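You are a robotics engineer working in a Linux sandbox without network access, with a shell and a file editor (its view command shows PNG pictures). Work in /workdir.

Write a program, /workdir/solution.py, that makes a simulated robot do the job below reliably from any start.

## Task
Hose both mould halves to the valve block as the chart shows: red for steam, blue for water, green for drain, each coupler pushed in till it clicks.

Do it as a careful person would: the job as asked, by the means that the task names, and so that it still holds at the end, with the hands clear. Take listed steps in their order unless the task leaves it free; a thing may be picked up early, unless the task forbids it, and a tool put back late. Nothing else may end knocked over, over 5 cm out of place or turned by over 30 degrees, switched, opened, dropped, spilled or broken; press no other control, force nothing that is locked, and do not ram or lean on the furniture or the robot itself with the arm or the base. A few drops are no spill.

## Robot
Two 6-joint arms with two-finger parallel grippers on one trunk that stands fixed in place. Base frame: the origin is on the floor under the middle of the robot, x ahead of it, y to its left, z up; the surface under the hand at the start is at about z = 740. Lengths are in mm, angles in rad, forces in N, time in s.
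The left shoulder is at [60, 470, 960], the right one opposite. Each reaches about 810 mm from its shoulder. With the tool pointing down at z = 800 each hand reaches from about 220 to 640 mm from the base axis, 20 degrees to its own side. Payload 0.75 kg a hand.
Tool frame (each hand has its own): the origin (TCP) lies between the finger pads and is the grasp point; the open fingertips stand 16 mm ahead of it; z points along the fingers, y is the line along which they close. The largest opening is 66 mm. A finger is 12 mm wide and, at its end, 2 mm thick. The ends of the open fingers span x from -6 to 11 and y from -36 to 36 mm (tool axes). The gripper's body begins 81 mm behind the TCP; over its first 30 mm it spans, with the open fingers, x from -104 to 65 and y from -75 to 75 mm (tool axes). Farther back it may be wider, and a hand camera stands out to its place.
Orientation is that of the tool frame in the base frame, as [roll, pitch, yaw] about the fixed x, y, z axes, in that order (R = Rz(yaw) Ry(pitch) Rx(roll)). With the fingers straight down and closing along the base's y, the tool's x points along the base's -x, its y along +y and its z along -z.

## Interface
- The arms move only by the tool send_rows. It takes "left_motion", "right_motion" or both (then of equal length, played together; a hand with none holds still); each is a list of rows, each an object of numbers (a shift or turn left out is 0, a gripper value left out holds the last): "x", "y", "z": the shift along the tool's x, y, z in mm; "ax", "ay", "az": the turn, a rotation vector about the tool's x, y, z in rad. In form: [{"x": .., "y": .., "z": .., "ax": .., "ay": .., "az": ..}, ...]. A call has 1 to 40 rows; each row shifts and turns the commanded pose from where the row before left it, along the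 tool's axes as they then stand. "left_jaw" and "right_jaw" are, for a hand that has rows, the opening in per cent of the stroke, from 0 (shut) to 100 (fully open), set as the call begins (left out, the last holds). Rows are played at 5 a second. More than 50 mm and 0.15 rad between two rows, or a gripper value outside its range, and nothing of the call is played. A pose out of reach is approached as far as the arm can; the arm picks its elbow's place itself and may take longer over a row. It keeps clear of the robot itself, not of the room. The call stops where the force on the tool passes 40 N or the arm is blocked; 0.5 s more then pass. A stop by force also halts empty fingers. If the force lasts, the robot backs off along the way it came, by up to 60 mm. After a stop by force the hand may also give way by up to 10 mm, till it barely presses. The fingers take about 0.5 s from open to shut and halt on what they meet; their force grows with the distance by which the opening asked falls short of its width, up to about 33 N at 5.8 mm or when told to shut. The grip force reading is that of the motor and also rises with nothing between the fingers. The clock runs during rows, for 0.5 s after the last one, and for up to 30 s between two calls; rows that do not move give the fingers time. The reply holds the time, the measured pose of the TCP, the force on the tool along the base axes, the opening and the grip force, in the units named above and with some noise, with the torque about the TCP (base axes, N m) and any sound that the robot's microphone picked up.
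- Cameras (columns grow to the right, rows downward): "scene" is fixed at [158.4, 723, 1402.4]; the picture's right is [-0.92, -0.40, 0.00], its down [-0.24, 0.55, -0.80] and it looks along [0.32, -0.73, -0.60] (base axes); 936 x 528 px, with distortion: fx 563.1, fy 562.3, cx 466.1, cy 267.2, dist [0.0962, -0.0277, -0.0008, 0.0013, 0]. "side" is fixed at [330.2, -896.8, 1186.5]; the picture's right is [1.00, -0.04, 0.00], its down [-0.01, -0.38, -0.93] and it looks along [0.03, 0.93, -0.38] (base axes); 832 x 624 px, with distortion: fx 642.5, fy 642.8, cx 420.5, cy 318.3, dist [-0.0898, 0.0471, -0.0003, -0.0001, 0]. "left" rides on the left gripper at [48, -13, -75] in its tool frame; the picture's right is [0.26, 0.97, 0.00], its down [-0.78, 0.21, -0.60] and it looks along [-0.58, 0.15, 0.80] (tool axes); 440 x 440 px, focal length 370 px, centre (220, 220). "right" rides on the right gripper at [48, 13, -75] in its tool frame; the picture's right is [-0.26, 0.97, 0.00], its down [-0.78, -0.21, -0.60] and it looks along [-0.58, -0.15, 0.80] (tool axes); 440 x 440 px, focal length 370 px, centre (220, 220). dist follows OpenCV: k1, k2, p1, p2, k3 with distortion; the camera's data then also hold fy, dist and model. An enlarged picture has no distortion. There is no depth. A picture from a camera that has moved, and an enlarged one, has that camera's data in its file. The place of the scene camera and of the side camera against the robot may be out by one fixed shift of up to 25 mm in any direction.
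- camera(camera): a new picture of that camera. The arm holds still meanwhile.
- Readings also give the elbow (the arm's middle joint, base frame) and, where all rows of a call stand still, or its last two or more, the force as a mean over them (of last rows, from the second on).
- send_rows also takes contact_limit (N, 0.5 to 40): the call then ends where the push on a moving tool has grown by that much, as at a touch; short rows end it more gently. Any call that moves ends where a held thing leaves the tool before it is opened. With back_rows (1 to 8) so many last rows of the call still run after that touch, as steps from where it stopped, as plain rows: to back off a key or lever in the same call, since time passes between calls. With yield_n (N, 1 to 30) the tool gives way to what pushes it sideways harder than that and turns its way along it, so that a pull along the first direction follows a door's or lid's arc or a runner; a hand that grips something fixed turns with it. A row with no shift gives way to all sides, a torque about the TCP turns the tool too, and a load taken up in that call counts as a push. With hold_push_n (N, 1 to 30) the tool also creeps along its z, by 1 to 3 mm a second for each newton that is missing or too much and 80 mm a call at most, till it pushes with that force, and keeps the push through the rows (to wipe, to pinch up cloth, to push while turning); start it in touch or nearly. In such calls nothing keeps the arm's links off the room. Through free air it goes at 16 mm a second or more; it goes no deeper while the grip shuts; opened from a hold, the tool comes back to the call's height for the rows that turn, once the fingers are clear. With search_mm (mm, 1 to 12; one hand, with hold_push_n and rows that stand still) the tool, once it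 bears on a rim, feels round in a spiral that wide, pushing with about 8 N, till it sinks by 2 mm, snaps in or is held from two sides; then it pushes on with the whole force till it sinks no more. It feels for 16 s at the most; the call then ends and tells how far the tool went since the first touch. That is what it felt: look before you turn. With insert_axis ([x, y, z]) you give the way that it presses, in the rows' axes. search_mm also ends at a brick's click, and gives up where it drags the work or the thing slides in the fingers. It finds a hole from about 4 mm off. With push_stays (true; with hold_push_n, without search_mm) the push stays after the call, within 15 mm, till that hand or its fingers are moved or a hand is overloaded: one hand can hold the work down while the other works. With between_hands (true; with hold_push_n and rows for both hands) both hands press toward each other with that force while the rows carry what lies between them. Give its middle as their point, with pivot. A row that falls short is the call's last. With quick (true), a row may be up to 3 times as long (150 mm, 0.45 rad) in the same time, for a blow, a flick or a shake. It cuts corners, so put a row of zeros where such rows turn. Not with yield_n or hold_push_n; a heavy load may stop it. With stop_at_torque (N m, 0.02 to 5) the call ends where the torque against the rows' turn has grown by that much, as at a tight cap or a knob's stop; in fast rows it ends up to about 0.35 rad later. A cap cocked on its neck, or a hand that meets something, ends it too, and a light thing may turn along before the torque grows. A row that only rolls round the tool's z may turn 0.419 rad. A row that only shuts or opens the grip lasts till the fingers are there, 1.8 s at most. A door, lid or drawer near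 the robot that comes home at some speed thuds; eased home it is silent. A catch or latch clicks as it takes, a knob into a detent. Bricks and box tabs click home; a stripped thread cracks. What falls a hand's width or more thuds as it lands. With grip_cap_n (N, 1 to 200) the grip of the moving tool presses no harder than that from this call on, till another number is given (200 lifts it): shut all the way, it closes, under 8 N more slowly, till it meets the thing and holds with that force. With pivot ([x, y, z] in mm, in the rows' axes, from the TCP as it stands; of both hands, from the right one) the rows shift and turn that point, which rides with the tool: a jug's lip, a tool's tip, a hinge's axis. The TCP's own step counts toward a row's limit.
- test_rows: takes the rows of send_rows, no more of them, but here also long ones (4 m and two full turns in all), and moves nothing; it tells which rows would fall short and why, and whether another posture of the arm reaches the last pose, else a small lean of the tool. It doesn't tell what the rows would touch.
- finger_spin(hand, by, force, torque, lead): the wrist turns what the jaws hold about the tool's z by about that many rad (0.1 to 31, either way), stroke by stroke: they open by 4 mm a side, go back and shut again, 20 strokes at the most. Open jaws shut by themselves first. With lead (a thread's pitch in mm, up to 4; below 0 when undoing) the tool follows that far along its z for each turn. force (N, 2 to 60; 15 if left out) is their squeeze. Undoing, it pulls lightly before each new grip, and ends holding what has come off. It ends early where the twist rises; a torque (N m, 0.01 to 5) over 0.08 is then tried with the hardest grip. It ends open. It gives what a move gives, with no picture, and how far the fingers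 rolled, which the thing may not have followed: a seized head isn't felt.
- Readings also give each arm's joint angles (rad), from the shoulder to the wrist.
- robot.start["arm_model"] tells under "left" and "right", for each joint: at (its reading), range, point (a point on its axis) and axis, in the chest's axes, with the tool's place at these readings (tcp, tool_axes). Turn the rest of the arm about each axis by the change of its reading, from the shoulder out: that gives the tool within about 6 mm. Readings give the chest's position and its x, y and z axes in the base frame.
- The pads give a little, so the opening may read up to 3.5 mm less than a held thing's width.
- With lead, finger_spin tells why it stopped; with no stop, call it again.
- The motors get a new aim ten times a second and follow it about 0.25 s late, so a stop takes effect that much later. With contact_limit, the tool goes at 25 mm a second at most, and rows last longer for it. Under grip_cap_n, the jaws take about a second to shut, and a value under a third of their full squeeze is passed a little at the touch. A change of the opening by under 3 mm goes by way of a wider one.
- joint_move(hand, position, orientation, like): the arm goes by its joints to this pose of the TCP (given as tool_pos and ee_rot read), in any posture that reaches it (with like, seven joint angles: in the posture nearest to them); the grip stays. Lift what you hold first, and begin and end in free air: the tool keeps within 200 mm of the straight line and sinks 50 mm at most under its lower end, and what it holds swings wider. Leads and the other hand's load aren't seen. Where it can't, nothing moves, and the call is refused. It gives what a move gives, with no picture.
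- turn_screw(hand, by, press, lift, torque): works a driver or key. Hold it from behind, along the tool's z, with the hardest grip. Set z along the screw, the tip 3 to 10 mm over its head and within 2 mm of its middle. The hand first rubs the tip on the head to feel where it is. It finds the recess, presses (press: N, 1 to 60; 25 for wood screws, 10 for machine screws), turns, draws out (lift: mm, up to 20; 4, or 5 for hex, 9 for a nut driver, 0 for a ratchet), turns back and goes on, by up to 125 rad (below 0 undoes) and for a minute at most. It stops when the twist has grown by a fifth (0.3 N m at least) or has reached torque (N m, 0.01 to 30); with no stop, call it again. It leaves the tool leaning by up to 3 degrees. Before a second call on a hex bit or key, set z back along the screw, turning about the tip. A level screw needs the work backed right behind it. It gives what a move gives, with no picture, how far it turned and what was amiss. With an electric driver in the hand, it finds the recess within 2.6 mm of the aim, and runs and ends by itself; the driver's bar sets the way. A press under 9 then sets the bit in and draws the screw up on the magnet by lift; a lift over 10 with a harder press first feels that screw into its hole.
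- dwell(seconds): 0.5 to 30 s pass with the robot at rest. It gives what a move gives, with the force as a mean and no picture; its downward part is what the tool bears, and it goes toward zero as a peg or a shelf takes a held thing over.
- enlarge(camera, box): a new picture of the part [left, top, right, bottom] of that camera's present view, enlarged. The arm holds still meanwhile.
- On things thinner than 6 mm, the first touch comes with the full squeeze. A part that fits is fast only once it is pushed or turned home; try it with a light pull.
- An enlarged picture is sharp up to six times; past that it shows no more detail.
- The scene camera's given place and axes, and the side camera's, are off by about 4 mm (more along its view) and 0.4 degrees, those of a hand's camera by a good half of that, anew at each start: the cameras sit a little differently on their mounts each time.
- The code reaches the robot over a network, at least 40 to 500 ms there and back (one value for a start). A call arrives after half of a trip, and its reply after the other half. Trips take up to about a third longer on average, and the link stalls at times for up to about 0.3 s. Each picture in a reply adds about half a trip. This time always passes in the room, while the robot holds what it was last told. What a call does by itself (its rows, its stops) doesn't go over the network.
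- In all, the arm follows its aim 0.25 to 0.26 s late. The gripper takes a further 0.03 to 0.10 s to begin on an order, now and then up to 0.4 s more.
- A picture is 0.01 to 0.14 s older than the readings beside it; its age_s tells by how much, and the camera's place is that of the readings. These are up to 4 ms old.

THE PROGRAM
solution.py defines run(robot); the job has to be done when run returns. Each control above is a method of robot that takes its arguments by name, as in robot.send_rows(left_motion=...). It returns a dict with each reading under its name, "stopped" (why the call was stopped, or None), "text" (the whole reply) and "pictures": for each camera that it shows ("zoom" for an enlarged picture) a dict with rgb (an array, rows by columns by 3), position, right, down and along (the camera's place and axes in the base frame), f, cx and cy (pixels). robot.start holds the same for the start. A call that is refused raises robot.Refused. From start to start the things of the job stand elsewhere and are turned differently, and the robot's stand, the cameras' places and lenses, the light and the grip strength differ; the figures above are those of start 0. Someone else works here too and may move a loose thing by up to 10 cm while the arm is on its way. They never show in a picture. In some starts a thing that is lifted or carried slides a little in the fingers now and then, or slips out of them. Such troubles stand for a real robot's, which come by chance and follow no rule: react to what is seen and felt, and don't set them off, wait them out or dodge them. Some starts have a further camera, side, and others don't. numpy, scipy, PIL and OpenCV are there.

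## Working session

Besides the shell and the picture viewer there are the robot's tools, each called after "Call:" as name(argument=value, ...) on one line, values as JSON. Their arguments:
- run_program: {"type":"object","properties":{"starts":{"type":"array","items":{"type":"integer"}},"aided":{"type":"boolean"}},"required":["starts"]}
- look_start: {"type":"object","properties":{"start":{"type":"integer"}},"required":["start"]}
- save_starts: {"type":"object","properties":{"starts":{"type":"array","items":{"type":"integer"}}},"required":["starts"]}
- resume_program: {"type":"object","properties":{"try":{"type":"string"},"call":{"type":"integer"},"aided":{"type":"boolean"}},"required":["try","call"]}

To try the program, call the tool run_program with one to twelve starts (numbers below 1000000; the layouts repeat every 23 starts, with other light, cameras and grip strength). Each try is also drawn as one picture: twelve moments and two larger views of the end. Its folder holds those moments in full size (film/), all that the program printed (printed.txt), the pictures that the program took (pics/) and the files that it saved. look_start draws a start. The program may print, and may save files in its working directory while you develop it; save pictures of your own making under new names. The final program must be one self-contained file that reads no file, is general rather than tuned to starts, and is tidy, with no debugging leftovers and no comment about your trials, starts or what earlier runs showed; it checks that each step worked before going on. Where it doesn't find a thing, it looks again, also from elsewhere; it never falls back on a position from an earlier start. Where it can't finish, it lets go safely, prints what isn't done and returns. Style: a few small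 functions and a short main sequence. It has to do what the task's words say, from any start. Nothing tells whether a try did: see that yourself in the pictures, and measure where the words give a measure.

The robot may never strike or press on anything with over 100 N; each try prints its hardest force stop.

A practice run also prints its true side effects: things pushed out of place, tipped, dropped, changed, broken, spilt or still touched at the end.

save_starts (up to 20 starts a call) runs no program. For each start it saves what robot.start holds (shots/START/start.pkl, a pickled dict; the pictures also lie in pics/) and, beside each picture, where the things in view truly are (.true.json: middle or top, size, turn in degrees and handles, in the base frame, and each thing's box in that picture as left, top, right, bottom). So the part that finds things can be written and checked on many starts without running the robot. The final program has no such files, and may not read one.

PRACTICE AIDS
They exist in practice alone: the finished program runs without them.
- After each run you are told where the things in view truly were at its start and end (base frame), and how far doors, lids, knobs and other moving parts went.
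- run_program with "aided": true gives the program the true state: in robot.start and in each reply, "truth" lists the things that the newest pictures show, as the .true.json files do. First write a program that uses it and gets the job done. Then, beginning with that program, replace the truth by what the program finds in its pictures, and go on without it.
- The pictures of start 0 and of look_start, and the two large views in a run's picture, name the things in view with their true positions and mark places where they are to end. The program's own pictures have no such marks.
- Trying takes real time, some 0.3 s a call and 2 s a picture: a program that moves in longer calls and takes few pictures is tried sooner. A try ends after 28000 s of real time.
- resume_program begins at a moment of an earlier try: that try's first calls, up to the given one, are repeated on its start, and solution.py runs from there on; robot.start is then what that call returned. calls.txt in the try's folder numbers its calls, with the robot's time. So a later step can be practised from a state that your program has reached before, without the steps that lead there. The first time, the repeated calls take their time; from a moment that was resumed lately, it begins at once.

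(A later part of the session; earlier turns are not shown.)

```bash
cd /workdir; wc src/*.py; cat build.sh; cat src/a_core.py
```

```text
  472  2925 22913 src/a_core.py
   98   577  4906 src/b_bench.py
  543  3591 26350 src/c_skills.py
  103   451  3989 src/d_main.py
   27   226  2047 src/debug.py
   25   147  1132 src/x_exp.py
 1268  7917 61337 total
#!/bin/bash
cd /workdir
if [ "$1" = final ]; then cat src/a_core.py src/b_bench.py src/c_skills.py src/d_main.py | grep -v '#D$' > solution.py
else cat src/debug.py src/a_core.py src/b_bench.py src/c_skills.py src/d_main.py > solution.py; fi
python3 -m py_compile solution.py && wc -l solution.py
"""Hose both mould halves to the valve block, colour to colour, each coupler pushed in till it clicks.

The row of ports serves as a calibration target for both arms and their cameras. All poses are
4 x 4 matrices in the true base frame; lengths are in mm, angles in rad, forces in N.
"""
from collections import namedtuple
from contextlib import suppress

import cv2
import numpy as np
from scipy import ndimage
from scipy.optimize import least_squares
from scipy.spatial.transform import Rotation

UP = np.array([0., 0., 1.])
TABLE = 740.
AXIS_Z = TABLE + 9.5                 # height of a lying coupler's axis
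HOSE_Z = TABLE + 5.
PORT_Z = TABLE + 40.
OWN, PLAIN, RED, BLUE, GREEN, BRASS, UNSEEN = range(-1, 6)
COLOUR_NAMES = {RED: 'red', BLUE: 'blue', GREEN: 'green'}
HUES = np.array([[0, 0, 0], [.82, -.41, -.41], [-.62, -.15, .77], [-.68, .73, -.05], [.56, .23, -.79]])

# The twelve ports from left to right: mould A, valves to A, valves to B, mould B.
PORT_ALONG = np.array([310, 260, 210, 118, 72, 26, -26, -72, -118, -210, -260, -310.])
PORT_COLOUR = np.array([RED, BLUE, GREEN] * 4)
PORT_BLOCK = np.array([0] * 3 + [1] * 6 + [2] * 3)
GROUP_NAMES = ('mould A', 'valve to A', 'valve to B', 'mould B')
DISC_RADIUS = 15.5
HOSE_ORDER = ((0, 3), (1, 4), (7, 10), (8, 11), (2, 5), (6, 9))    # the two ports of each hose

# A coupler is measured along its axis from the middle of its colour band.
TIP = 35.5
NIPPLE = 15.
TAIL = 22.
HOSE_LENGTH = 385.
PACE = 7.                            # between the points of a traced hose

STIFFNESS = np.array([100., 350., 390., 50., 140., 10.])   # of the joints, N m / rad
REACH = 585.                         # from shoulder to wrist, with the elbow still bent
WRIST = 200.                         # from wrist to TCP

PAD = np.array([0., 0., 8.])         # middle of the grip, in the hand's frame
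CHANCE = np.random.default_rng(0)
STILL = [{'x': 0.}]                  # a row that does not move

Part = namedtuple('Part', 'colour at axis quality')


class Trouble(Exception):
    """A step did not work and has to be begun anew."""


# ---------------------------------------------------------------- geometry

def unit(v):
    return v / np.linalg.norm(v, axis=-1, keepdims=True)


def norm(v):
    return np.linalg.norm(v, axis=-1)


def direction(yaw, tilt=0.):
    return np.stack([np.cos(yaw) * np.cos(tilt), np.sin(yaw) * np.cos(tilt), np.sin(tilt) + 0 * yaw], -1)


def bearing(v):
    return np.arctan2(v[..., 1], v[..., 0])


def wrapped(angle):
    return (angle + np.pi) % (2 * np.pi) - np.pi


def across(axis):
    """The level direction to the left of an axis, and the one above it."""
    left = unit(np.cross(UP, axis))
    return left, np.cross(axis, left)


def grid(*ranges):
    return np.stack(np.meshgrid(*ranges, indexing='ij'), -1).reshape(-1, len(ranges))


def pose(position, axes):
    T = np.eye(4)
    T[:3, :3], T[:3, 3] = axes, position
    return T


def shifted(T, by):
    return pose(T[:3, 3] + by, T[:3, :3])


def backed(T, by):
    """The hand drawn back along its fingers."""
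    return shifted(T, -by * T[:3, 2])


def turn(rotvec):
    return Rotation.from_rotvec(rotvec).as_matrix()


def difference(T, start):
    """Shift and rotation vector that lead from one pose to another."""
    spin = Rotation.from_matrix(T[..., :3, :3] @ np.swapaxes(start[..., :3, :3], -1, -2))
    return np.concatenate([T[..., :3, 3] - start[..., :3, 3], spin.as_rotvec()], -1)


def hand_axes(axis, pitch=0., roll=0.):
    """Fingers down astride an axis and looking along it, then leaning back and to the right."""
    left, up = across(axis)
    return turn(roll * axis) @ turn(-pitch * left) @ np.column_stack([-axis, left, -up])


# ---------------------------------------------------------------- pictures

class View:
    """A hand picture with its pixels sorted by colour."""

    def __init__(self, arm, picture):
        self.arm, self.q = arm, arm.q
        self.f, self.centre = picture['f'], np.array([picture['cx'], picture['cy']]) - .5
        self.rgb = picture['rgb']  #D
        self.image = cv2.GaussianBlur(picture['rgb'].astype(np.float32), (0, 0), .9) / np.float32(arm.white)
        lifted = self.image + .04
        a, b = np.log(lifted[..., 0] / lifted[..., 1]), np.log(lifted[..., 2] / lifted[..., 1])
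        self.label = np.select(
            [lifted.max(2) < .17, (a > .33) & (b > .05 - .5 * a) & (b > -.3), (b > .25) & (a < -.1),
             (a < -.25) & (b < .05), (b < -.3) & (a > -.05)], [PLAIN, RED, BLUE, GREEN, BRASS], PLAIN).astype(np.uint8)
        self.place()

    def place(self):
        T = self.arm.camera_pose(self.q)
        self.eye, self.axes = T[:3, 3], T[:3, :3]

    def pixel(self, points):
        seen = (points - self.eye) @ self.axes
        return seen[..., :2] / np.maximum(seen[..., 2:], 1) * self.f + self.centre

    def ray(self, pixels):
        flat = (pixels - self.centre) / self.f
        return unit(np.concatenate([flat, np.ones_like(flat[..., :1])], -1) @ self.axes.T)

    def on_level(self, pixels, z):
        ray = self.ray(pixels)
        return self.eye + ray * (z - self.eye[2]) / np.minimum(ray[..., 2:], -1e-3)

    def colours(self, pixels):
        return ndimage.map_coordinates(self.label, [pixels[..., 1], pixels[..., 0]], order=0, cval=UNSEEN)

    def blank(self, start, end, radius):
        """Leave a rod out of the sorted pixels."""
        ends = self.pixel(np.array([start, end])).astype(int).tolist()
        cv2.line(self.label, *ends, UNSEEN, int(2 * radius * self.f / norm(end - self.eye)) + 1)

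    def edges(self, pixels, normals, inner, outer, reach):
        """Where the colour turns from inner to outer along each normal, and whether it does."""
        steps = np.linspace(-reach, reach, 2 * int(max(8, 2 * reach)) + 1)
        lines = pixels[:, None] + steps[:, None] * normals[:, None]
        hue = unit(HUES[inner] - HUES[outer])
        profile = sum(hue[:, k, None] * ndimage.map_coordinates(self.image[..., k], [lines[..., 1], lines[..., 0]], order=1)
                      for k in range(3))
        slope = -np.gradient(profile, steps, axis=1)
        peak, top = slope.argmax(1), slope.max(1)
        weight = np.maximum(slope - .6 * top[:, None], 0) * (abs(steps - steps[peak, None]) < 3)
        found = pixels + normals * (weight @ steps / (weight.sum(1) + 1e-9))[:, None]
        good = (top > .008) & (peak > 0) & (peak < len(steps) - 1) & (abs(found - len(self.label) / 2) < len(self.label) / 2 - 4).all(1)
        return found, good & (self.colours(found - 3 * normals) == inner) & (self.colours(found + 3 * normals) == outer)


def surface(at, axis, eye, along, around, radius):
    """Points and normals on round parts; `around` runs from -1 to 1 over the side that the eye sees."""
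    at, axis = at[..., None, :], axis[..., None, :]
    left, up = across(axis)
    x, y = ((eye - at) * up).sum(-1), ((eye - at) * left).sum(-1)
    angle = np.arctan2(y, x) + around * np.arccos(np.minimum(radius / np.hypot(x, y), .9))
    normal = np.cos(angle)[..., None] * up + np.sin(angle)[..., None] * left
    return at + along[:, None] * axis + radius[:, None] * normal, normal


# Outline points of a coupler: along, around, radius, outward way along the axis (0 on the flanks),
# inner and outer colour.
COUPLER_OUTLINE = np.array(
    [(s, t, 9.5, way, inner, outer) for t in np.linspace(-.8, .8, 17)
     for s, way, inner, outer in ((-4.5, -1, OWN, BRASS), (4.5, 1, OWN, BRASS), (19., 1, BRASS, PLAIN))]
    + [(s, t, 9.5, 0, OWN, PLAIN) for t in (-1, 1) for s in np.linspace(-3, 3, 5)]
    + [(s, t, 9.5, 0, BRASS, PLAIN) for t in (-1, 1) for s in np.linspace(9.5, 17, 6)]
    + [(s, t, 9.35, 0, BRASS, PLAIN) for t in (-1, 1) for s in (-6.5, -5.5, 5.5, 6.8)]).T

# What a coupler looks like: along, around, radius, colour, weight (below 0 where it must not show).
COUPLER_PATTERN = np.array(
    [(s, t, 9.4, colour, weight) for t in np.linspace(-.66, .66, 5) for s, colour, weight in
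     ((-2, OWN, .033), (2, OWN, .033), (-6.5, BRASS, .02), (7.5, BRASS, .028), (12, BRASS, .028), (16.5, BRASS, .028))]
    + [(s, t, 5., OWN, .025) for t in (-.4, 0, .4) for s in (-28, -35)]
    + [(s, t, 14., colour, -.04) for t in (-1, 1) for s, colour in ((-2, OWN), (2, OWN), (7, BRASS), (15, BRASS))]
    + [(24, t, 8., BRASS, -.03) for t in (-.7, 0, .7)]).T


def coupler_outline(colour, at, axis, eye):
    along, around, radius, way, inner, outer = COUPLER_OUTLINE
    points, normal = surface(at, axis, eye, along, around, radius)
    rim = way[:, None] != 0
    return (points, np.where(rim, np.cross(axis, normal), axis), np.where(rim, way[:, None] * axis, normal),
            np.where(inner == OWN, colour, inner).astype(int), outer.astype(int))


def disc_outline(colour, at, axis, eye):
    left, up = across(axis)
    angle = np.linspace(0, 2 * np.pi, 72, endpoint=False)[:, None]
    normal = np.cos(angle) * up + np.sin(angle) * left
    return at + DISC_RADIUS * normal, np.cross(axis, normal), normal, np.full(72, colour), np.zeros(72, int)


def fit(view, outline, part, depth_spread, tilt_spread, yaw_spread=.4, reaches=(4, 2.5, 1)):
    """Move a part till its outline lies on the picture's edges; quality is the share that does."""
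    ray = unit(part.at - view.eye)
    basis = np.array([*across(ray), ray])
    scale = view.f / norm(part.at - view.eye)
    angles = np.array([np.arctan2(part.axis[1], part.axis[0]), np.arcsin(part.axis[2])])
    prior = (.1 / np.array([10, 10, depth_spread, yaw_spread, tilt_spread])) ** 2

    def model(x):
        return outline(part.colour, part.at + x[:3] @ basis, direction(*angles + x[3:]), view.eye)

    def misfit(x):
        return ((view.pixel(model(x)[0]) - found) * normals).sum(1)[good] / scale

    x = np.zeros(5)
    for reach in reaches:
        points, tangent, outward, inner, outer = model(x)
        pixels = view.pixel(points)
        normals = unit(view.pixel(points + .1 * tangent) - pixels)[:, ::-1] * [1, -1]
        normals *= np.sign(((view.pixel(points + .1 * outward) - pixels) * normals).sum(1))[:, None]
        found, good = view.edges(pixels, normals, inner, outer, max(2.5, reach * scale))
        if good.sum() < 10:
            return part._replace(quality=0.)
        error = misfit(x)
        slope = np.array([misfit(x + 1e-4 * e) - error for e in np.eye(5)]).T / 1e-4
        step = np.zeros(5)
        for width in np.array([8, 4, 2, 1, 1, 1]) * (.1 * reach + .05):
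            weight = 1 / (1 + ((error + slope @ step) / width) ** 2)
            step = -np.linalg.solve(slope.T * weight @ slope + np.diag(prior), slope.T * weight @ error + prior * x)
        x = x + step
    quality = (abs(misfit(x)) < max(.3, .8 / scale)).sum() / len(good)
    view.__dict__.setdefault('fits', []).append((view.pixel(model(x)[0]), found, good, misfit(x)))  #D
    return Part(part.colour, part.at + x[:3] @ basis, direction(*angles + x[3:]), quality)


def likeness(view, at, axis):
    """How much each pose looks like a red, a blue and a green coupler; what other hoses hide counts a little."""
    along, around, radius, wanted, weight = COUPLER_PATTERN
    seen = view.colours(view.pixel(surface(at, axis, view.eye, along, around, radius)[0]))
    return np.stack([(seen == np.where(wanted == OWN, colour, wanted)) @ weight
                     + ~np.isin(seen, (PLAIN, BRASS, colour)) @ np.maximum(.4 * weight, 0) for colour in COLOUR_NAMES], -1)


def find_discs(view):
    """Ports: colour discs round a dark hole."""
    for colour in COLOUR_NAMES:
        contours, tree = cv2.findContours(np.uint8(view.label == colour), cv2.RETR_CCOMP, cv2.CHAIN_APPROX_NONE)
        for hole, (_, _, _, parent) in zip(contours, tree[0] if contours else []):
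            if parent < 0 or len(hole) < 8 or not .04 < cv2.contourArea(hole) / cv2.contourArea(contours[parent]) < .3:
                continue
            ray = view.ray(hole[:, 0].mean(0))
            depth = view.f * DISC_RADIUS / cv2.minEnclosingCircle(contours[parent])[1]
            guess = Part(colour, view.eye + ray * depth / (ray @ view.axes[:, 2]), direction(0), 0)
            disc = fit(view, disc_outline, guess, 30, .1, .2)
            if disc.quality > .8 and abs(disc.at[2] - PORT_Z) < 60:
                yield disc


def likeliest(view, colour, at, axes):
    """The middle of those poses that look most like a coupler of this colour."""
    scores = likeness(view, at, axes)[:, colour - RED]
    weight = np.maximum(scores - scores.max() + .06, 0)
    return Part(colour, weight @ at / weight.sum(), unit(weight @ axes), scores.max())


def find_couplers(view, level=AXIS_Z):
    """Couplers at about this height: a colour band between brass, the longer piece towards the nipple."""
    pixels = np.dstack(np.indices(view.label.shape)[::-1])
    pixel_size = norm(view.on_level(pixels, level) - view.eye) / view.f
    near = [cv2.distanceTransform(np.uint8(~np.isin(view.label, colours)), cv2.DIST_L2, 3) * pixel_size < 8
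            for colours in (BRASS, list(COLOUR_NAMES))]
    spots = np.unique((view.on_level(pixels[near[0] & near[1] & (pixel_size < 1.6)], level)[:, :2] / 3).round(), axis=0) * 3
    yaws = np.tile(np.arange(0, 2 * np.pi, np.pi / 12), len(spots))
    at = np.repeat(np.column_stack([spots, np.full(len(spots), level)]), 24, 0)
    scores, found = likeness(view, at, direction(yaws)), []
    nudges = grid(np.arange(-3, 4), np.arange(-3, 4), [0], np.arange(-.3, .31, .075))
    while len(scores) and scores.max() > .42:
        best, colour = np.unravel_index(scores.argmax(), scores.shape)
        guess = likeliest(view, colour + RED, at[best] + nudges[:, :3], direction(yaws[best] + nudges[:, 3]))
        part = fit(view, coupler_outline, guess, 10, .15)
        if part.quality < .5:
            part = fit(view, coupler_outline, guess, .03, .002, .02, (2, 1))
        score = max(guess.quality, likeness(view, part.at, part.axis)[colour])
        view.__dict__.setdefault('notes', []).append((guess, scores.max(), part, score))  #D
        if score > max(.58, .9 - part.quality):
            found.append(part)
        scores[norm(at + 5 * direction(yaws) - guess.at - 5 * guess.axis) < 16] = 0
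    return found


def trace(view, part):
    """The first two thirds of the hose behind a coupler, followed under other hoses too."""
    inside = cv2.distanceTransform(np.uint8(view.label == part.colour), cv2.DIST_L2, 3)
    start = view.on_level(view.pixel(part.at - TAIL * part.axis), HOSE_Z)
    paths = (start + np.outer((-4, 0, 4), across(part.axis)[0]))[:, None]
    yaws, scores = np.full(3, bearing(-part.axis)), np.zeros(3)
    for _ in range(int(.67 * HOSE_LENGTH / PACE)):
        parent, bend = np.repeat(np.arange(len(paths)), 9), np.tile(np.linspace(-.4, .4, 9), len(paths))
        yaws = yaws[parent] + bend
        ends = paths[parent, -1] + PACE * direction(yaws)
        pixels = view.pixel(ends)
        middle = np.minimum(ndimage.map_coordinates(inside, pixels.T[::-1], order=1) / 5, 1)
        scores = scores[parent] + middle - .7 * (view.colours(pixels) == PLAIN) - 3 * bend ** 2
        best = np.argsort(-scores)
        best = best[np.sort(np.unique((np.c_[ends, 14 * yaws][best] / 2).round(), axis=0, return_index=True)[1])[:300]]
        paths, yaws, scores = np.concatenate([paths[parent], ends[:, None]], 1)[best], yaws[best], scores[best]
    lost = np.convolve(np.isin(view.colours(view.pixel(paths[0])), (PLAIN, UNSEEN)), np.ones(3))[2:] == 3
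    return paths[0][:np.r_[lost, True].argmax()]


def clutter(view, part, T, half_width):
    """Share of the fingers' room in which other hoses or couplers show."""
    points = grid(np.linspace(-9, 9, 5), np.linspace(-half_width, half_width, 9), (16, 4, -8, -20)) @ T[:3, :3].T + T[:3, 3]
    seen = view.colours(view.pixel(points))
    own = abs(unit(np.cross(points - view.eye, part.axis)) @ (part.at - view.eye)) < 12
    return ((seen != PLAIN) & ~(own & np.isin(seen, (part.colour, BRASS)))).mean()


# ---------------------------------------------------------------- arms

class Arm:
    """One arm: `q` are its joint readings, `aim` what it was told, `errors` its calibration."""

    def __init__(self, robot, side):
        self.robot, self.side = robot, side
        self.sign = 1 if side == 'left' else -1
        model = robot.start['arm_model'][side]
        self.used = [j for j, (low, high) in enumerate(model['range']) if high > low]
        self.rest = np.array(model['at'])[self.used]
        chest = np.array(robot.start['chest position']).round()
        points = np.array(model['point'])[self.used] + chest
        self.shoulder = points[1]
        self.screws = []
        for axis, point in zip(unit(np.array(model['axis'])[self.used]), points):
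            spin = np.cross(np.eye(3), axis)
            self.screws.append(np.block([[spin, -spin @ point[:, None]], [np.zeros(4)]]))
        self.home = pose(model['tcp'] + chest, Rotation.from_matrix(np.transpose(model['tool_axes'])).as_matrix())
        self.errors = np.zeros(12)       # joint offsets, then shift and turn of the camera on its mount
        self.note(robot.start)
        self.aim = self.q
        picture = robot.start['pictures'][side]
        self.mount = np.linalg.inv(self.forward(self.q)) @ self.picture_pose(picture)
        near = picture['rgb'][:140].reshape(-1, 3).astype(float)
        self.white = np.median(near[near.sum(1) >= np.median(near.sum(1))], 0)
        self.way = np.zeros(6)           # which way each joint last went
        self.drag = np.full(6, .008)     # how far it trails its aim from friction
        self.sag = np.zeros(6)           # and from everything else
        self.held = None                 # the coupler in the fingers, in the hand's frame
        self.parked = False
        self.popped = False              # whether a coupler was heard to leave its port

    @staticmethod
    def picture_pose(picture):
        axes = np.transpose([picture['right'], picture['down'], picture['along']])
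        return pose(picture['position'], Rotation.from_matrix(axes).as_matrix())

    def forward(self, q):
        T = self.home
        for j in reversed(range(6)):
            angle, screw = (q - self.rest)[..., j, None, None], self.screws[j]
            T = (np.eye(4) + np.sin(angle) * screw + (1 - np.cos(angle)) * (screw @ screw)) @ T
        return T

    def jacobian(self, q):
        return difference(self.forward(q + 1e-5 * np.eye(6)), self.forward(q)).T / 1e-5

    def inverse(self, T, q):
        for _ in range(40):
            step = np.linalg.solve(self.jacobian(q), difference(T, self.forward(q)))
            q = q + step / max(1, abs(step).max() / .3)
            if abs(step).max() < 1e-5:
                break
        return q

    def stretch(self, T):
        return norm(T[:3, 3] - WRIST * T[:3, 2] - self.shoulder)

    def twist(self, T):
        """Roughly the last joint's angle."""
        return wrapped(bearing(-T[:3, 0]) - bearing(T[:3, 3] - WRIST * T[:3, 2] - self.shoulder))

    def joints_for(self, T):
        """The readings at which the hand truly has this pose, or comes nearest to it."""
        out = T[:3, 3] - WRIST * T[:3, 2] - self.shoulder
        T = shifted(T, unit(out) * min(0, REACH + 12 - norm(out)))
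        q = self.inverse(T, np.r_[-bearing(out), self.rest[1:5], self.twist(T)]) - self.errors[:6]
        q[5] = np.clip(wrapped(q[5]), -3, 3)
        return q

    @property
    def hand(self):
        return self.forward(self.q + self.errors[:6])

    def camera_pose(self, q, errors=None):
        errors = self.errors if errors is None else errors
        return self.forward(q + errors[:6]) @ self.mount @ pose(errors[6:9], turn(errors[9:]))

    def note(self, reply):
        read = pose(reply[self.side + '_tool_pos'], Rotation.from_euler('xyz', reply[self.side + '_ee_rot']).as_matrix())
        self.q = self.inverse(read, np.array(reply[self.side + '_joint angles'])[self.used])
        self.width, self.force = reply[self.side + '_width'], np.array(reply[self.side + '_force'])

    def look(self):
        picture = self.robot.camera(camera=self.side)['pictures'][self.side]
        self.q = self.inverse(self.picture_pose(picture) @ np.linalg.inv(self.mount), self.q)
        return View(self, picture)

    def rows_to(self, goal, step):
        """Rows that turn all joints evenly to these angles, which become the aim."""
        def steps(count):
            path = self.forward(np.linspace(self.aim, goal, count + 1))
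            return difference(np.linalg.inv(path[:-1]) @ path[1:], np.eye(4))

        fine = 30 * steps(30)
        rows = steps(int(max(norm(fine[:, :3]).max() / step, norm(fine[:, 3:]).max() / .14)) + 1)
        self.aim = goal
        return [dict(zip(('x', 'y', 'z', 'ax', 'ay', 'az'), row.tolist())) for row in rows]

    def send(self, rows, jaw=None):
        """Plays the rows; returns the reply's text, and why they were not played out, if so."""
        options = {} if jaw is None else {self.side + '_jaw': min(100., jaw / .66)}
        self.parked = False
        for first in range(0, len(rows), 40):
            reply = self.robot.send_rows(**{self.side + '_motion': rows[first:first + 40]}, **options)
            self.note(reply)
            log_reply(self, reply)  #D
            self.popped |= 'pop' in reply['text']
            stop = reply['stopped'] or 'out of reach' in reply['text'] and 'out of reach'
            if stop:
                break
        if stop or abs(self.aim - self.q).max() > .07 and norm(self.force) < 12:    # the robot has given up the aim
            log('RESYNC')  #D
            self.aim, self.sag = self.q, np.zeros(6)
        return reply['text'], stop

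    def move(self, *poses, step=45., jaw=None, before=0, after=0, touching=False):
        """Through these poses, aiming ahead by as much as the joints trail; returns how far the hand is short."""
        rows, goal, way = STILL * before, self.q, self.way
        for T in poses:
            start, goal = goal, self.joints_for(T)
            self.way = np.where(abs(goal - start) > .001, np.sign(goal - start), self.way)
            rows += self.rows_to(goal + self.sag + self.way * self.drag, step)
        _, stop = self.send(rows + STILL * after, jaw)
        log_move(self, poses[-1], start, goal, way)  #D
        if self.held and self.width < 12:
            self.held = None
            raise Trouble('the coupler slipped out of the fingers')
        if stop:
            raise Trouble('the move was stopped: %s' % stop)
        if not touching:
            reversed_ = (self.way == -way) * (abs(goal - start) > .03)
            self.drag = np.clip(self.drag + .1 * (goal - self.q) * self.way * reversed_, .002, .02)
            self.sag = np.clip(self.aim - self.q - self.way * self.drag, -.045, .045)
        return (self.forward(goal) - self.forward(self.q))[:3, 3]

    def grip(self, jaw):
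        self.send(STILL * 2, jaw)
```

```bash
cd /workdir; cat src/b_bench.py
```

```text
# ---------------------------------------------------------------- the row of ports

def port_places(layout):
    """Middles and inward axes of the ports; layout is the row's x, y, yaw and each mould's departure from it."""
    x, y, yaw = (layout[:3] + np.array([layout[3:6], [0, 0, 0], layout[6:9]]))[PORT_BLOCK].T
    middle = np.array([260., 0, -260])[PORT_BLOCK]
    left = np.column_stack([-np.sin(yaw), np.cos(yaw), 0 * yaw])
    places = (np.column_stack([x, y, np.full(12, PORT_Z)]) + middle[:, None] * direction(layout[2] + np.pi / 2)
              + (PORT_ALONG - middle)[:, None] * left)
    return places, np.cross(left, UP)


class Row:
    """The ports as seen so far; fitting them to all sightings also calibrates the arms."""

    ARM_SPREAD = np.r_[np.radians([1.5, .4, .6, 3.5, 2, 2.5]), 3, 3, 4, np.radians([.3, .3, .3])]
    LAYOUT_SPREAD = np.array([100, 100, .3, 2, 2, .01, 2, 2, .01])

    def __init__(self, arms):
        self.arms, self.sightings, self.layout = arms, [], None
        self.plugged = set()

    def add(self, view):
        for disc in find_discs(view):
            self.sightings.append((view.arm, view.q, disc.colour, (disc.at - view.eye) @ view.axes))

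    def seen_at(self):
        return np.array([(arm.camera_pose(q) @ np.r_[seen, 1])[:3] for arm, q, _, seen in self.sightings])

    def match(self, layout, points):
        colours = np.array([s[2] for s in self.sightings])
        gaps = norm(points[:, None] - port_places(layout)[0]) + 1e3 * (colours[:, None] != PORT_COLOUR)
        return gaps.argmin(1), gaps.min(1)

    def first_guess(self):
        points = self.seen_at()
        guesses = [np.r_[np.median(points[:, 0]), y, yaw, np.zeros(6)] for y in range(-400, 400, 10) for yaw in (-.3, -.15, 0, .15, .3)]
        return min(guesses, key=lambda g: np.minimum(self.match(g, points)[1], 100).sum())

    def solve(self, tolerance):
        ports, gaps = self.match(self.layout, self.seen_at())
        owner = np.array([self.arms.index(s[0]) for s in self.sightings])
        q, seen = np.array([s[1] for s in self.sightings]), np.array([s[3] for s in self.sightings])
        spread = np.r_[self.ARM_SPREAD, self.ARM_SPREAD, self.LAYOUT_SPREAD]
        expected = np.r_[np.zeros(24), self.layout[:3], np.zeros(6)]

        def misfit(x):
            places, errors = port_places(x[24:])[0], []
            for k, arm in enumerate(self.arms):
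                use = (owner == k) & (gaps < tolerance)
                cameras = arm.camera_pose(q[use], x[12 * k:12 * k + 12])
                model = np.einsum('nk,nkj->nj', places[ports[use]] - cameras[:, :3, 3], cameras[:, :3, :3])
                ratio = seen[use, 2:] / model[:, 2:]
                errors += [((model * ratio - seen[use])[:, :2] / (.15 + .001 * seen[use, 2:])).ravel(), (ratio.ravel() - 1) / .015]
            errors = np.concatenate(errors)
            return np.r_[errors / (1 + (errors * 4 / tolerance) ** 2) ** .25, (x - expected) / spread]

        x = least_squares(misfit, np.r_[self.arms[0].errors, self.arms[1].errors, self.layout], x_scale=spread, max_nfev=20, xtol=1e-4).x
        self.arms[0].errors, self.arms[1].errors, self.layout = x[:12], x[12:24], x[24:]
        self.places, self.axes = port_places(self.layout)

    def refit(self):
        """Returns which ports have been seen where the fit has them."""
        if len(self.sightings) < 6:
            return set()
        if self.layout is None:
            self.layout = self.first_guess()
            self.solve(100)
        self.solve(30)
        self.solve(8)
        ports, gaps = self.match(self.layout, self.seen_at())
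        return set(ports[gaps < 12])

    def local(self, points):
        """Coordinates into the face, to the left of the row's middle, and above the floor."""
        return (points - [*self.layout[:2], 0]) @ turn(self.layout[2] * UP)

    def place(self, into, left):
        return turn(self.layout[2] * UP) @ [into, left, AXIS_Z] + [*self.layout[:2], 0]

    def intrusion(self, points):
        """How deep any of these points is in the moulds or the valve block."""
        into, left, z = self.local(points).T
        top = TABLE + np.where(abs(left) < 150, 113, 93)
        return max(0, np.minimum.reduce([into + 2, 353 - abs(left), top - z]).max())

    def cramped(self, point):
        """Whether fingers that go down here would come too near the face or a plugged coupler."""
        into, left, _ = self.local(point)
        return into > -45 or into > -62 and any(abs(left - PORT_ALONG[port]) < 32 for port in self.plugged)

    def gap(self, port):
        """Midway between the plugged ports of mould and valve block, on this port's side."""
        side = np.sign(PORT_ALONG[port])
        taken = side * PORT_ALONG[list(self.plugged)]
        return side * (max(taken[(0 < taken) & (taken < 150)], default=118) + min(taken[taken > 150], default=310)) / 2
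```

```bash
cd /workdir; sed -n 1,420p src/c_skills.py
```

```text
# ---------------------------------------------------------------- looking

class Hose:
    """A hose, the ports it has still to go to (from left to right) and where its free couplers are expected."""

    def __init__(self, ports, spot):
        self.colour, self.ports, self.open = PORT_COLOUR[ports[0]], ports, list(ports)
        self.spot, self.failures = spot, 0
        self.tidy, self.layings = False, 0       # whether it lies ready, and how often in a row it was laid out


def move_both(arms, poses):
    rows = [arm.rows_to(arm.joints_for(T), 48.) for arm, T in zip(arms, poses)]
    count = min(40, max(map(len, rows)) + 1)
    reply = arms[0].robot.send_rows(**{arm.side + '_motion': (own + STILL * count)[:count] for arm, own in zip(arms, rows)})
    for arm in arms:
        arm.note(reply)
        if reply['stopped'] or 'out of reach' in reply['text']:
            arm.aim = arm.q


def park(arms):
    for arm in arms:
        if not arm.parked:
            arm.move(pose([300, 440 * arm.sign, 1000], hand_axes(direction(0))), jaw=66)
            arm.parked = True


def make_room(row, arm):
    park(other for other in row.arms if other is not arm)


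def look_at(row, arm, point, orientations, distance):
    """A picture of the point, with the first orientation of the hand that is well within reach."""
    ahead = (arm.mount @ np.r_[distance * unit(np.array([0, -.22, 1])), 1])[:3]
    make_room(row, arm)
    arm.move(min((pose(point - axes @ ahead, axes) for axes in orientations), key=lambda T: strain(row, arm, T, 10)), jaw=66, after=1)
    return arm.look()


def survey(row):
    """Pictures from above along the whole bench, then of the ports from near and askew."""
    arms, views = row.arms, []

    def look_from(*stations):
        move_both(arms, [pose(p, hand_axes(direction(yaw), pitch, roll)) for p, yaw, pitch, roll in stations])
        for arm in arms:
            views.append(arm.look())
            row.add(views[-1])

    for x, pitch in ((320, 0), (370, .25), (260, 0)):
        for y in (100, 280, 460):
            look_from(([x, y, 1000], 0, pitch, 0), ([x, y - 520, 1000], 0, pitch, 0))
        row.layout = None
        seen = row.refit()
        log('first seen', len(seen))  #D
        if len(seen) >= 8:
            break
    else:
        raise Trouble('the ports are not to be seen')
    for ports, yaw, pitch, roll in (((1, 10), .55, .15, 0), ((4, 10), -.5, .3, 0), ((1, 7), 0, .4, .3)):
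        stations = []
        for arm, port in zip(arms, ports):
            heading = row.layout[2] + yaw * arm.sign
            stations.append((row.places[port] - 135 * direction(heading) + 85 * UP, heading, pitch, -roll * arm.sign))
        look_from(*stations)
    seen = row.refit()
    log('survey', sorted(seen), row.layout, *[np.r_[np.degrees(a.errors[:6]), a.errors[6:9]] for a in arms])  #D
    for view in views:
        view.place()
    return views


def free_couplers(row, view, level=AXIS_Z):
    for port in row.plugged:
        view.blank(row.places[port] - 5 * row.axes[port], row.places[port] - 28 * row.axes[port], 12)
    return [part for part in find_couplers(view, level) if row.intrusion(part.at[None]) < 5]


def laid_flat(view, part):
    """From afar the height is unsure, so the coupler is taken to lie on the table."""
    middle, tip = view.on_level(view.pixel(np.array([part.at, part.at + TIP * part.axis])), AXIS_Z)
    return part._replace(at=middle, axis=unit(tip - middle))


def find_hoses(row, views):
    """Of the two hoses of each colour, the left one goes to mould A."""
    parts = [laid_flat(view, part) for view in views for part in free_couplers(row, view) if part.quality > .4]
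    hoses = []
    for ports in HOSE_ORDER:
        side = np.sign(PORT_ALONG[ports[0]])
        places = np.array([part.at for part in parts if part.colour == PORT_COLOUR[ports[0]]]).reshape(-1, 3)
        out = side * row.local(places)[:, 1]
        if len(out) and (np.ptp(out) > 150 or out.max() > 0):
            spot = places[out > out.max() - 100].mean(0)
        else:
            spot = row.place(-100, 280 * side)
        hoses.append(Hose(ports, spot))
        log('hose', ports, spot)  #D
    return hoses


def overview(row, point, yaw):
    """A picture with the point just clear of the fingertips, as nearly from above as the reach allows."""
    arm = row.arms[int(point[1] < 0)]
    axes = (hand_axes(direction(.6 * bearing(point - arm.shoulder) + yaw), pitch) for pitch in np.arange(0, .6, .1))
    return look_at(row, arm, point, axes, 300)


# Where to look for a hose, one after the other: shift ahead, shift to the left, turn of the hand.
SEARCH = ((0, 0, 0), (-30, 40, -.7), (-30, -40, .7), (-130, 0, 0), (0, 170, 0), (0, -170, 0),
          (-140, 170, -.4), (-140, -170, .4), (0, 320, 0), (0, -320, 0))


def look_for(row, hoses, hose):
    """The hose's free couplers, each with the clutter round it."""
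    rivals = [other for other in hoses if other.colour == hose.colour and other.open]
    found = []
    for count, (ahead, left, yaw) in enumerate(SEARCH):
        view = overview(row, hose.spot + [ahead, left, 0], yaw)
        parts = [laid_flat(view, part) for part in free_couplers(row, view)]
        keep(view, 'over', parts)  #D
        for part in parts:
            owner = min(rivals, key=lambda other: norm(other.spot - part.at))
            if part.colour == hose.colour and owner is hose and norm(part.at - hose.spot) < 450:
                found.append((part, clutter(view, part, grasp_pose(part, .35, 0), 18)))
        found.sort(key=lambda pair: -pair[0].quality)
        found = [pair for k, pair in enumerate(found) if all(norm(pair[0].at - other.at) > 17 for other, _ in found[:k])]
        if sum(part.quality > .4 for part, _ in found) >= len(hose.open) or found and count >= 2:
            return found[:len(hose.open)]
    raise Trouble('no free coupler is to be seen')


# ---------------------------------------------------------------- planning

GRIP_ALONG = 4.                      # where the fingers take a coupler
JAW = 26.
HAND_CORNERS = np.vstack([grid((-104, -20, 65), (-70, 0, 70), [-81]), grid((-12, 12), (-28, 28), [-30]), grid((-6, 6), (-14, 14), [14])])

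Job = namedtuple('Job', 'cost arm part port pitch rolls direct')


def grasp_pose(part, pitch, roll, along=GRIP_ALONG):
    axes = hand_axes(part.axis, pitch, roll)
    T = pose(part.at + along * part.axis - 7 * axes[:, 2], axes)
    lowest = min((T @ [x, y, 16, 1])[2] for x in (-6, 6) for y in (-10, 10))
    return backed(T, max(0, TABLE + .5 - lowest) / -axes[2, 2])


def offer_pose(held, place, axis, roll, gap):
    """The hand's pose that has the coupler on this axis, its tip `gap` short of the place."""
    left = unit(np.array([0, 1., 0]) - held.axis[1] * held.axis)
    axes = turn(roll * axis) @ np.column_stack([axis, *across(axis)]) @ np.array([held.axis, left, np.cross(held.axis, left)])
    return pose(place - gap * axis - axes @ (held.at + TIP * held.axis), axes)


def strain(row, arm, T, margin=0):
    """By how much a pose is out of reach or runs the hand into the work or the robot's own stand."""
    crowding = 260 - .9 * max(0, T[2, 3] - 830) - backed(T, 120)[0, 3]
    corners = HAND_CORNERS @ T[:3, :3].T + T[:3, 3]
    return max(0, arm.stretch(T) - REACH + margin) + max(0, crowding + margin) + row.intrusion(corners)


def offer_roll(row, arm, held, port, slack=0):
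    """The least roll with which the arm can push the coupler home, or None."""
    for roll in (0, .15, -.15, .3, -.3, .45, -.45, .55, -.55):
        if strain(row, arm, offer_pose(held, row.places[port], row.axes[port], roll, -NIPPLE)) <= slack:
            return roll


def choose_ports(row, hose, found):
    """Coupler, port and cost. Left goes to left, and a hose is pulled rather than pushed along."""
    if len(hose.open) == 2 and len(found) == 2:
        left = across(unit(found[0][0].axis + found[1][0].axis + .1 * row.axes[0]))[0]
        found = sorted(found, key=lambda pair: -pair[0].at @ left)
        return [(part, port, 3 * mess + side * (part.at - row.places[port])[1] / 100)
                for (part, mess), port, side in zip(found, hose.open, (1, -1))]
    part = found[0][0]
    return [(part, max(hose.open, key=lambda port: norm(row.places[port] - part.at)), 0)]


def plan(row, choices):
    """The easiest way to take one of the couplers, if possible so that it can go straight to its port."""
    jobs = []
    for part, port, cost in choices:
        for arm in row.arms:
            for pitch in (.35, .45, .25, .55, .15, 0, -.2, -.4):
                strains = {roll: strain(row, arm, grasp_pose(part, pitch, roll)) for roll in (0, .15, -.15, .3, -.3)}
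                least = min(strains.values())
                rolls = [roll for roll in strains if strains[roll] == least]
                held = Part(part.colour, np.array([0, 0, 7.]), part.axis @ hand_axes(part.axis, pitch), 0)
                offer = offer_roll(row, arm, held, port) if pitch > 0 else None
                effort = (2 * abs(pitch - .35) + 2 * abs(rolls[0]) + least / 2 + (4 if offer is None else abs(offer))
                          + abs(row.places[port][1] - arm.shoulder[1]) / 1000)
                jobs.append(Job(cost + effort, arm, part, port, pitch, rolls, offer is not None and least < 10))
    job = min(jobs, key=lambda job: job.cost)
    log('PLAN', job.arm.side, job.port, job.part, job.pitch, job.rolls, job.direct, job.cost)  #D
    return job


# ---------------------------------------------------------------- picking

def in_hand(arm, part):
    T = arm.hand
    return part._replace(at=(part.at - T[:3, 3]) @ T[:3, :3], axis=part.axis @ T[:3, :3])


def in_room(arm, held):
    T = arm.hand
    return held._replace(at=T[:3, :3] @ held.at + T[:3, 3], axis=T[:3, :3] @ held.axis)


def look_closely(row, arm, part, tag):
    view = arm.look()
    parts = [p for p in free_couplers(row, view, part.at[2]) if p.colour == part.colour and norm(p.at - part.at) < 45]
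    seen = min(parts, key=lambda p: norm(p.at - part.at) - 30 * p.quality, default=None)
    log(tag, part, seen)  #D
    keep(view, tag, [seen])  #D
    return view, seen


def hover(row, job):
    """Go above the coupler and look; plan anew while it lies otherwise than was thought."""
    for _ in range(3):
        T = grasp_pose(job.part, job.pitch, job.rolls[0])
        if strain(row, job.arm, T) > 20:
            raise Trouble('the coupler is out of reach')
        make_room(row, job.arm)
        T = backed(T, 70)
        job.arm.move(*[shifted(T, 50 * UP)][:int(norm((T - job.arm.hand)[:2, 3]) > 120)], T, jaw=66, after=1)
        view, seen = look_closely(row, job.arm, job.part, 'close')
        if seen is None:
            break
        if norm(seen.at - job.part.at) < 15 and seen.axis @ job.part.axis > .95:
            return job._replace(part=seen), view
        job = plan(row, [(seen, job.port, 0)])
    raise Trouble('the coupler is not where it was')


def way_in(view, job, whim):
    """Roll and place of the grip, and a spot nearby where shut fingers can go down between the other hoses."""
    part = job.part
    roll, along = min(grid(job.rolls, (GRIP_ALONG, -2, 8)), key=lambda option: (
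        clutter(view, part, grasp_pose(part, job.pitch, *option), 18) + .3 * abs(option[0]) + .01 * abs(option[1] - GRIP_ALONG) + whim()))
    T = backed(grasp_pose(part, job.pitch, roll, along), 22)
    entry = min(grid((0, -8, 8, -16, 16), np.arange(-32, 33, 4)) @ np.array([part.axis, across(part.axis)[0]]),
                key=lambda shift: clutter(view, part, shifted(T, shift), 8) + norm(shift) / 400 + whim() / 2)
    log('way in', roll, along, entry, clutter(view, part, grasp_pose(part, job.pitch, roll, along), 18), clutter(view, part, T, 8), clutter(view, part, shifted(T, entry), 8))  #D
    return roll, along, entry


def take(row, job, view, whim):
    """Part the other hoses with the fingertips and shut them on the coupler."""
    arm, part = job.arm, job.part
    roll, along, entry = way_in(view, job, whim)
    above = backed(grasp_pose(part, job.pitch, roll, along), 22)
    arm.move(backed(shifted(above, entry), 30), jaw=2, after=1)
    arm.move(backed(shifted(above, entry), 10))
    arm.move(shifted(above, entry))
    if entry.any():
        arm.move(above)
    arm.grip(JAW)
    seen = look_closely(row, arm, part, 'above')[1]
    if seen and norm(seen.at - part.at) > 20:
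        raise Trouble('the coupler was pushed aside')
    part = seen if seen and seen.quality > .3 else part
    T = grasp_pose(part, job.pitch, roll, along)
    arm.move(backed(T, 13))
    for jaw, by in ((JAW, 0), (21, 4), (JAW + 4, 8)):      # a finger that lands on another hose is worked off it
        arm.move(backed(T, -by), step=8, jaw=jaw, after=1, touching=True)
        short = (T - arm.hand)[:3, 3] @ T[:3, 2]
        if short < 2.5:
            break
    if short > 5:
        raise Trouble('something is in the way of the fingers')
    if by and short < 1:
        arm.move(T, touching=True)
    arm.grip(0)
    if not 14.5 < arm.width < 20.5:
        raise Trouble('the fingers closed on %.0f mm, which is no coupler' % arm.width)
    held = in_hand(arm, part)
    log('held', held)  #D
    arm.held = held._replace(at=held.at * [1, 0, 1], axis=unit(held.axis * [1, 0, 1]))


def draw_out(arm):
    """Draw the held coupler out from under other hoses and lift it."""
    clear = shifted(arm.hand, 6 * UP - 18 * in_room(arm, arm.held).axis)
    arm.move(clear, shifted(clear, 22 * UP), step=20, after=1)
    find_held(arm, arm.look(), 'lifted')


def find_held(arm, view, tag):
    """See how the coupler lies in the hand now, as it may slide or swing, and that no other hose is caught with it."""
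    held = arm.held
    pivot = (PAD - held.at) @ held.axis
    swing, slide, sink = grid(np.arange(-.6, .61, .1), np.arange(-12, 13, 2), (-3, 0, 3)).T
    axes = Rotation.from_rotvec(swing[:, None] * [0, 1, 0]).apply(held.axis)
    at = held.at + pivot * held.axis + (slide - pivot)[:, None] * axes + sink[:, None] * UP
    T = arm.hand
    guesses = in_room(arm, held), likeliest(view, held.colour, at @ T[:3, :3].T + T[:3, 3], axes @ T[:3, :3].T)
    part = max((fit(view, coupler_outline, guess, 3, .15, .1, (3, 2, 1, .6)) for guess in guesses), key=lambda p: p.quality)
    along, around = grid(np.arange(2, 19, 2), np.linspace(-.8, .8, 9)).T
    top = view.colours(view.pixel(surface(part.at, part.axis, view.eye, along, around, np.array([9.4]))[0]))
    covered = ~np.isin(top, (PLAIN, BRASS, held.colour))
    log('find held', in_hand(arm, part), 'was', held, 'covered', covered.mean(), guesses[1].quality)  #D
    keep(view, tag, [part])  #D
    if covered.mean() > .15:
        raise Trouble('another hose is caught in the fingers')
    if part.quality < .25:
        raise Trouble('the coupler cannot be made out between the fingers')
    arm.held = in_hand(arm, part)
    along = (PAD - arm.held.at) @ arm.held.axis
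    log('   grip', along, (arm.held.at + along * arm.held.axis)[2])  #D
    if not -10 < along < 12 or (arm.held.at + along * arm.held.axis)[2] > 14:
        raise Trouble('the coupler has slid in the fingers')


def carry(row, arm, goal):
    """Over the other hoses and clear of the face."""
    start = arm.hand
    high = [shifted(T, (TABLE + 110 - T[2, 3]) * UP + min(0, -70 - row.local(T[:3, 3])[0]) * row.axes[0]) for T in (start, goal)]
    if norm(arm.move(*high, goal, step=35)) > 25:
        raise Trouble('the hose is caught')


def put_down(row, arm, hose, left, farthest):
    """Lay the coupler down facing the ports, on the way to this place along the row."""
    here = in_room(arm, arm.held).at * [1, 1, 0] + AXIS_Z * UP
    way = row.place(-105, left) - here
    for length in np.linspace(min(farthest, norm(way)), 0, 12):
        hose.spot = here + length * unit(way)
        T = offer_pose(arm.held, hose.spot + 12 * UP, row.axes[0], 0, -TIP)
        if strain(row, arm, T) == 0:
            break
    log('PUT DOWN', hose.spot)  #D
    if farthest > 60:
        carry(row, arm, T)
    else:
        arm.move(shifted(T, 20 * UP), T, step=20, touching=True)


def let_go(arm, jaw=30):
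    """Open and rise; if something holds the hand back, try again to one side."""
    arm.held = None
    for aside in ([0, 0, 0], [-40, 0, 0], [0, 40, 0], [0, -80, 0]):
        T = backed(shifted(arm.hand, aside), 35)
        try:
            return arm.move(T, shifted(T, max(20, TABLE + 150 - T[2, 3]) * UP), jaw=jaw, before=2)
        except Trouble:
            jaw = 66


# ---------------------------------------------------------------- laying a hose out

LEANS = sorted(grid(np.linspace(-.5, .5, 7), np.linspace(-.5, .5, 7), [0]), key=norm)


def hose_grips(row, view, part, wanted):
    """Cost, pose and length up to the coupler, for the places where the hose might be taken."""
    path = trace(view, part)
    keep(view, 'hose', [part], path)  #D
    along, aside = grid(np.arange(-8, 9, 2), np.arange(-18, 19, 2)).T
    for k in range(3, len(path) - 2):
        axis = unit(path[k - 2] - path[k + 2])
        seen = view.colours(view.pixel(path[k] + np.outer(along, axis) + np.outer(aside, across(axis)[0])))
        mess = (seen != part.colour)[abs(aside) < 3].mean() + (seen != PLAIN)[abs(aside) > 7].mean()
        cost = abs(k * PACE - wanted) / 100 + 5 * mess + 3 * row.cramped(path[k])
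        for way, pitch, roll in grid((1, -1)[:1 + (wanted > 160)], (0, .25, -.25, .5, -.5), (0, .25, -.25)):
            T = backed(grasp_pose(Part(part.colour, path[k], way * axis, 0), pitch, roll, 0), 1)
            twist = abs(view.arm.twist(T))
            yield (cost + strain(row, view.arm, T, 3) / 5 + .5 * abs(pitch) + 1.5 * abs(roll)
                   + .05 * twist + 3 * max(0, twist - 2.8)), T, k * PACE


def choose_hose_grip(row, hose, parts):
    """Arm, pose and length: a loose hose is taken at its bend, a half plugged one behind its free coupler."""
    wanted = HOSE_LENGTH / 2 if len(hose.open) == 2 else 50 + CHANCE.uniform(0, min(100, 30 * hose.failures))
    axis = unit(sum(part.axis for part in parts) + .01 * row.axes[0])
    point, goal = hose.spot - .65 * wanted * axis, row.place(-120, row.gap(hose.ports[0]))
    arm = min(row.arms, key=lambda arm: max(norm(point - arm.shoulder), norm(goal - arm.shoulder)))
    forward = axis * np.sign(axis @ (point - arm.shoulder))
    view = look_at(row, arm, point, (hand_axes(forward, pitch) for pitch in np.arange(-.4, .6, .1)), 340)
    grips = [grip for part in parts for grip in hose_grips(row, view, part, wanted)]
    cost, T, length = min(grips, key=lambda grip: grip[0] + CHANCE.uniform(0, .05 * hose.failures), default=(np.inf, None, 0))
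    if cost > 6:
        raise Trouble('there is no place to take the hose')
    log('HOSE GRIP', arm.side, cost, T[:3, 3], T[:3, 2], length)  #D
    return arm, T, length


def take_hose(arm, hose, T):
    arm.move(backed(T, 70), backed(T, 45), jaw=JAW)
    arm.move(backed(T, 25))
    arm.move(T, step=10, touching=True)
    arm.grip(0)
    view, T = arm.look(), arm.hand
    seen = view.colours(view.pixel(grid((10, 14, 18), (-2, 0, 2), (8, 11)) @ T[:3, :3].T + T[:3, 3]))
    log('hose colour', (seen == hose.colour).mean(), np.isin(seen, list(COLOUR_NAMES)).mean())  #D
    keep(view, 'gripped', [], grid((10, 18), (-2, 2), (8, 11)) @ T[:3, :3].T + T[:3, 3])  #D
    if not 5 < arm.width < 12 or (seen == hose.colour).sum() < np.isin(seen, list(COLOUR_NAMES)).sum() / 2:
        raise Trouble('the fingers did not close on the hose')


def swing(row, arm, hose, length, point, axes):
    """Take the held hose to a point, as far as a plugged end allows and leaning as the reach asks."""
    for port in set(hose.ports) - set(hose.open):
        anchor = row.places[port] - (TIP + TAIL - NIPPLE) * row.axes[port]
        point = anchor + unit(point - anchor) * min(norm(point - anchor), .85 * (HOSE_LENGTH - length))
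    point = np.maximum(point, [215, -np.inf, 0])
    arm.move(min((pose(point, turn(lean) @ axes) for lean in LEANS), key=lambda T: strain(row, arm, T, 8)), step=25)
    if arm.width < 4:
        raise Trouble('the hose slipped out of the fingers')
    if arm.force[2] < -16:
        raise Trouble('the hose is caught')


def lay_out(row, hose, parts):
```

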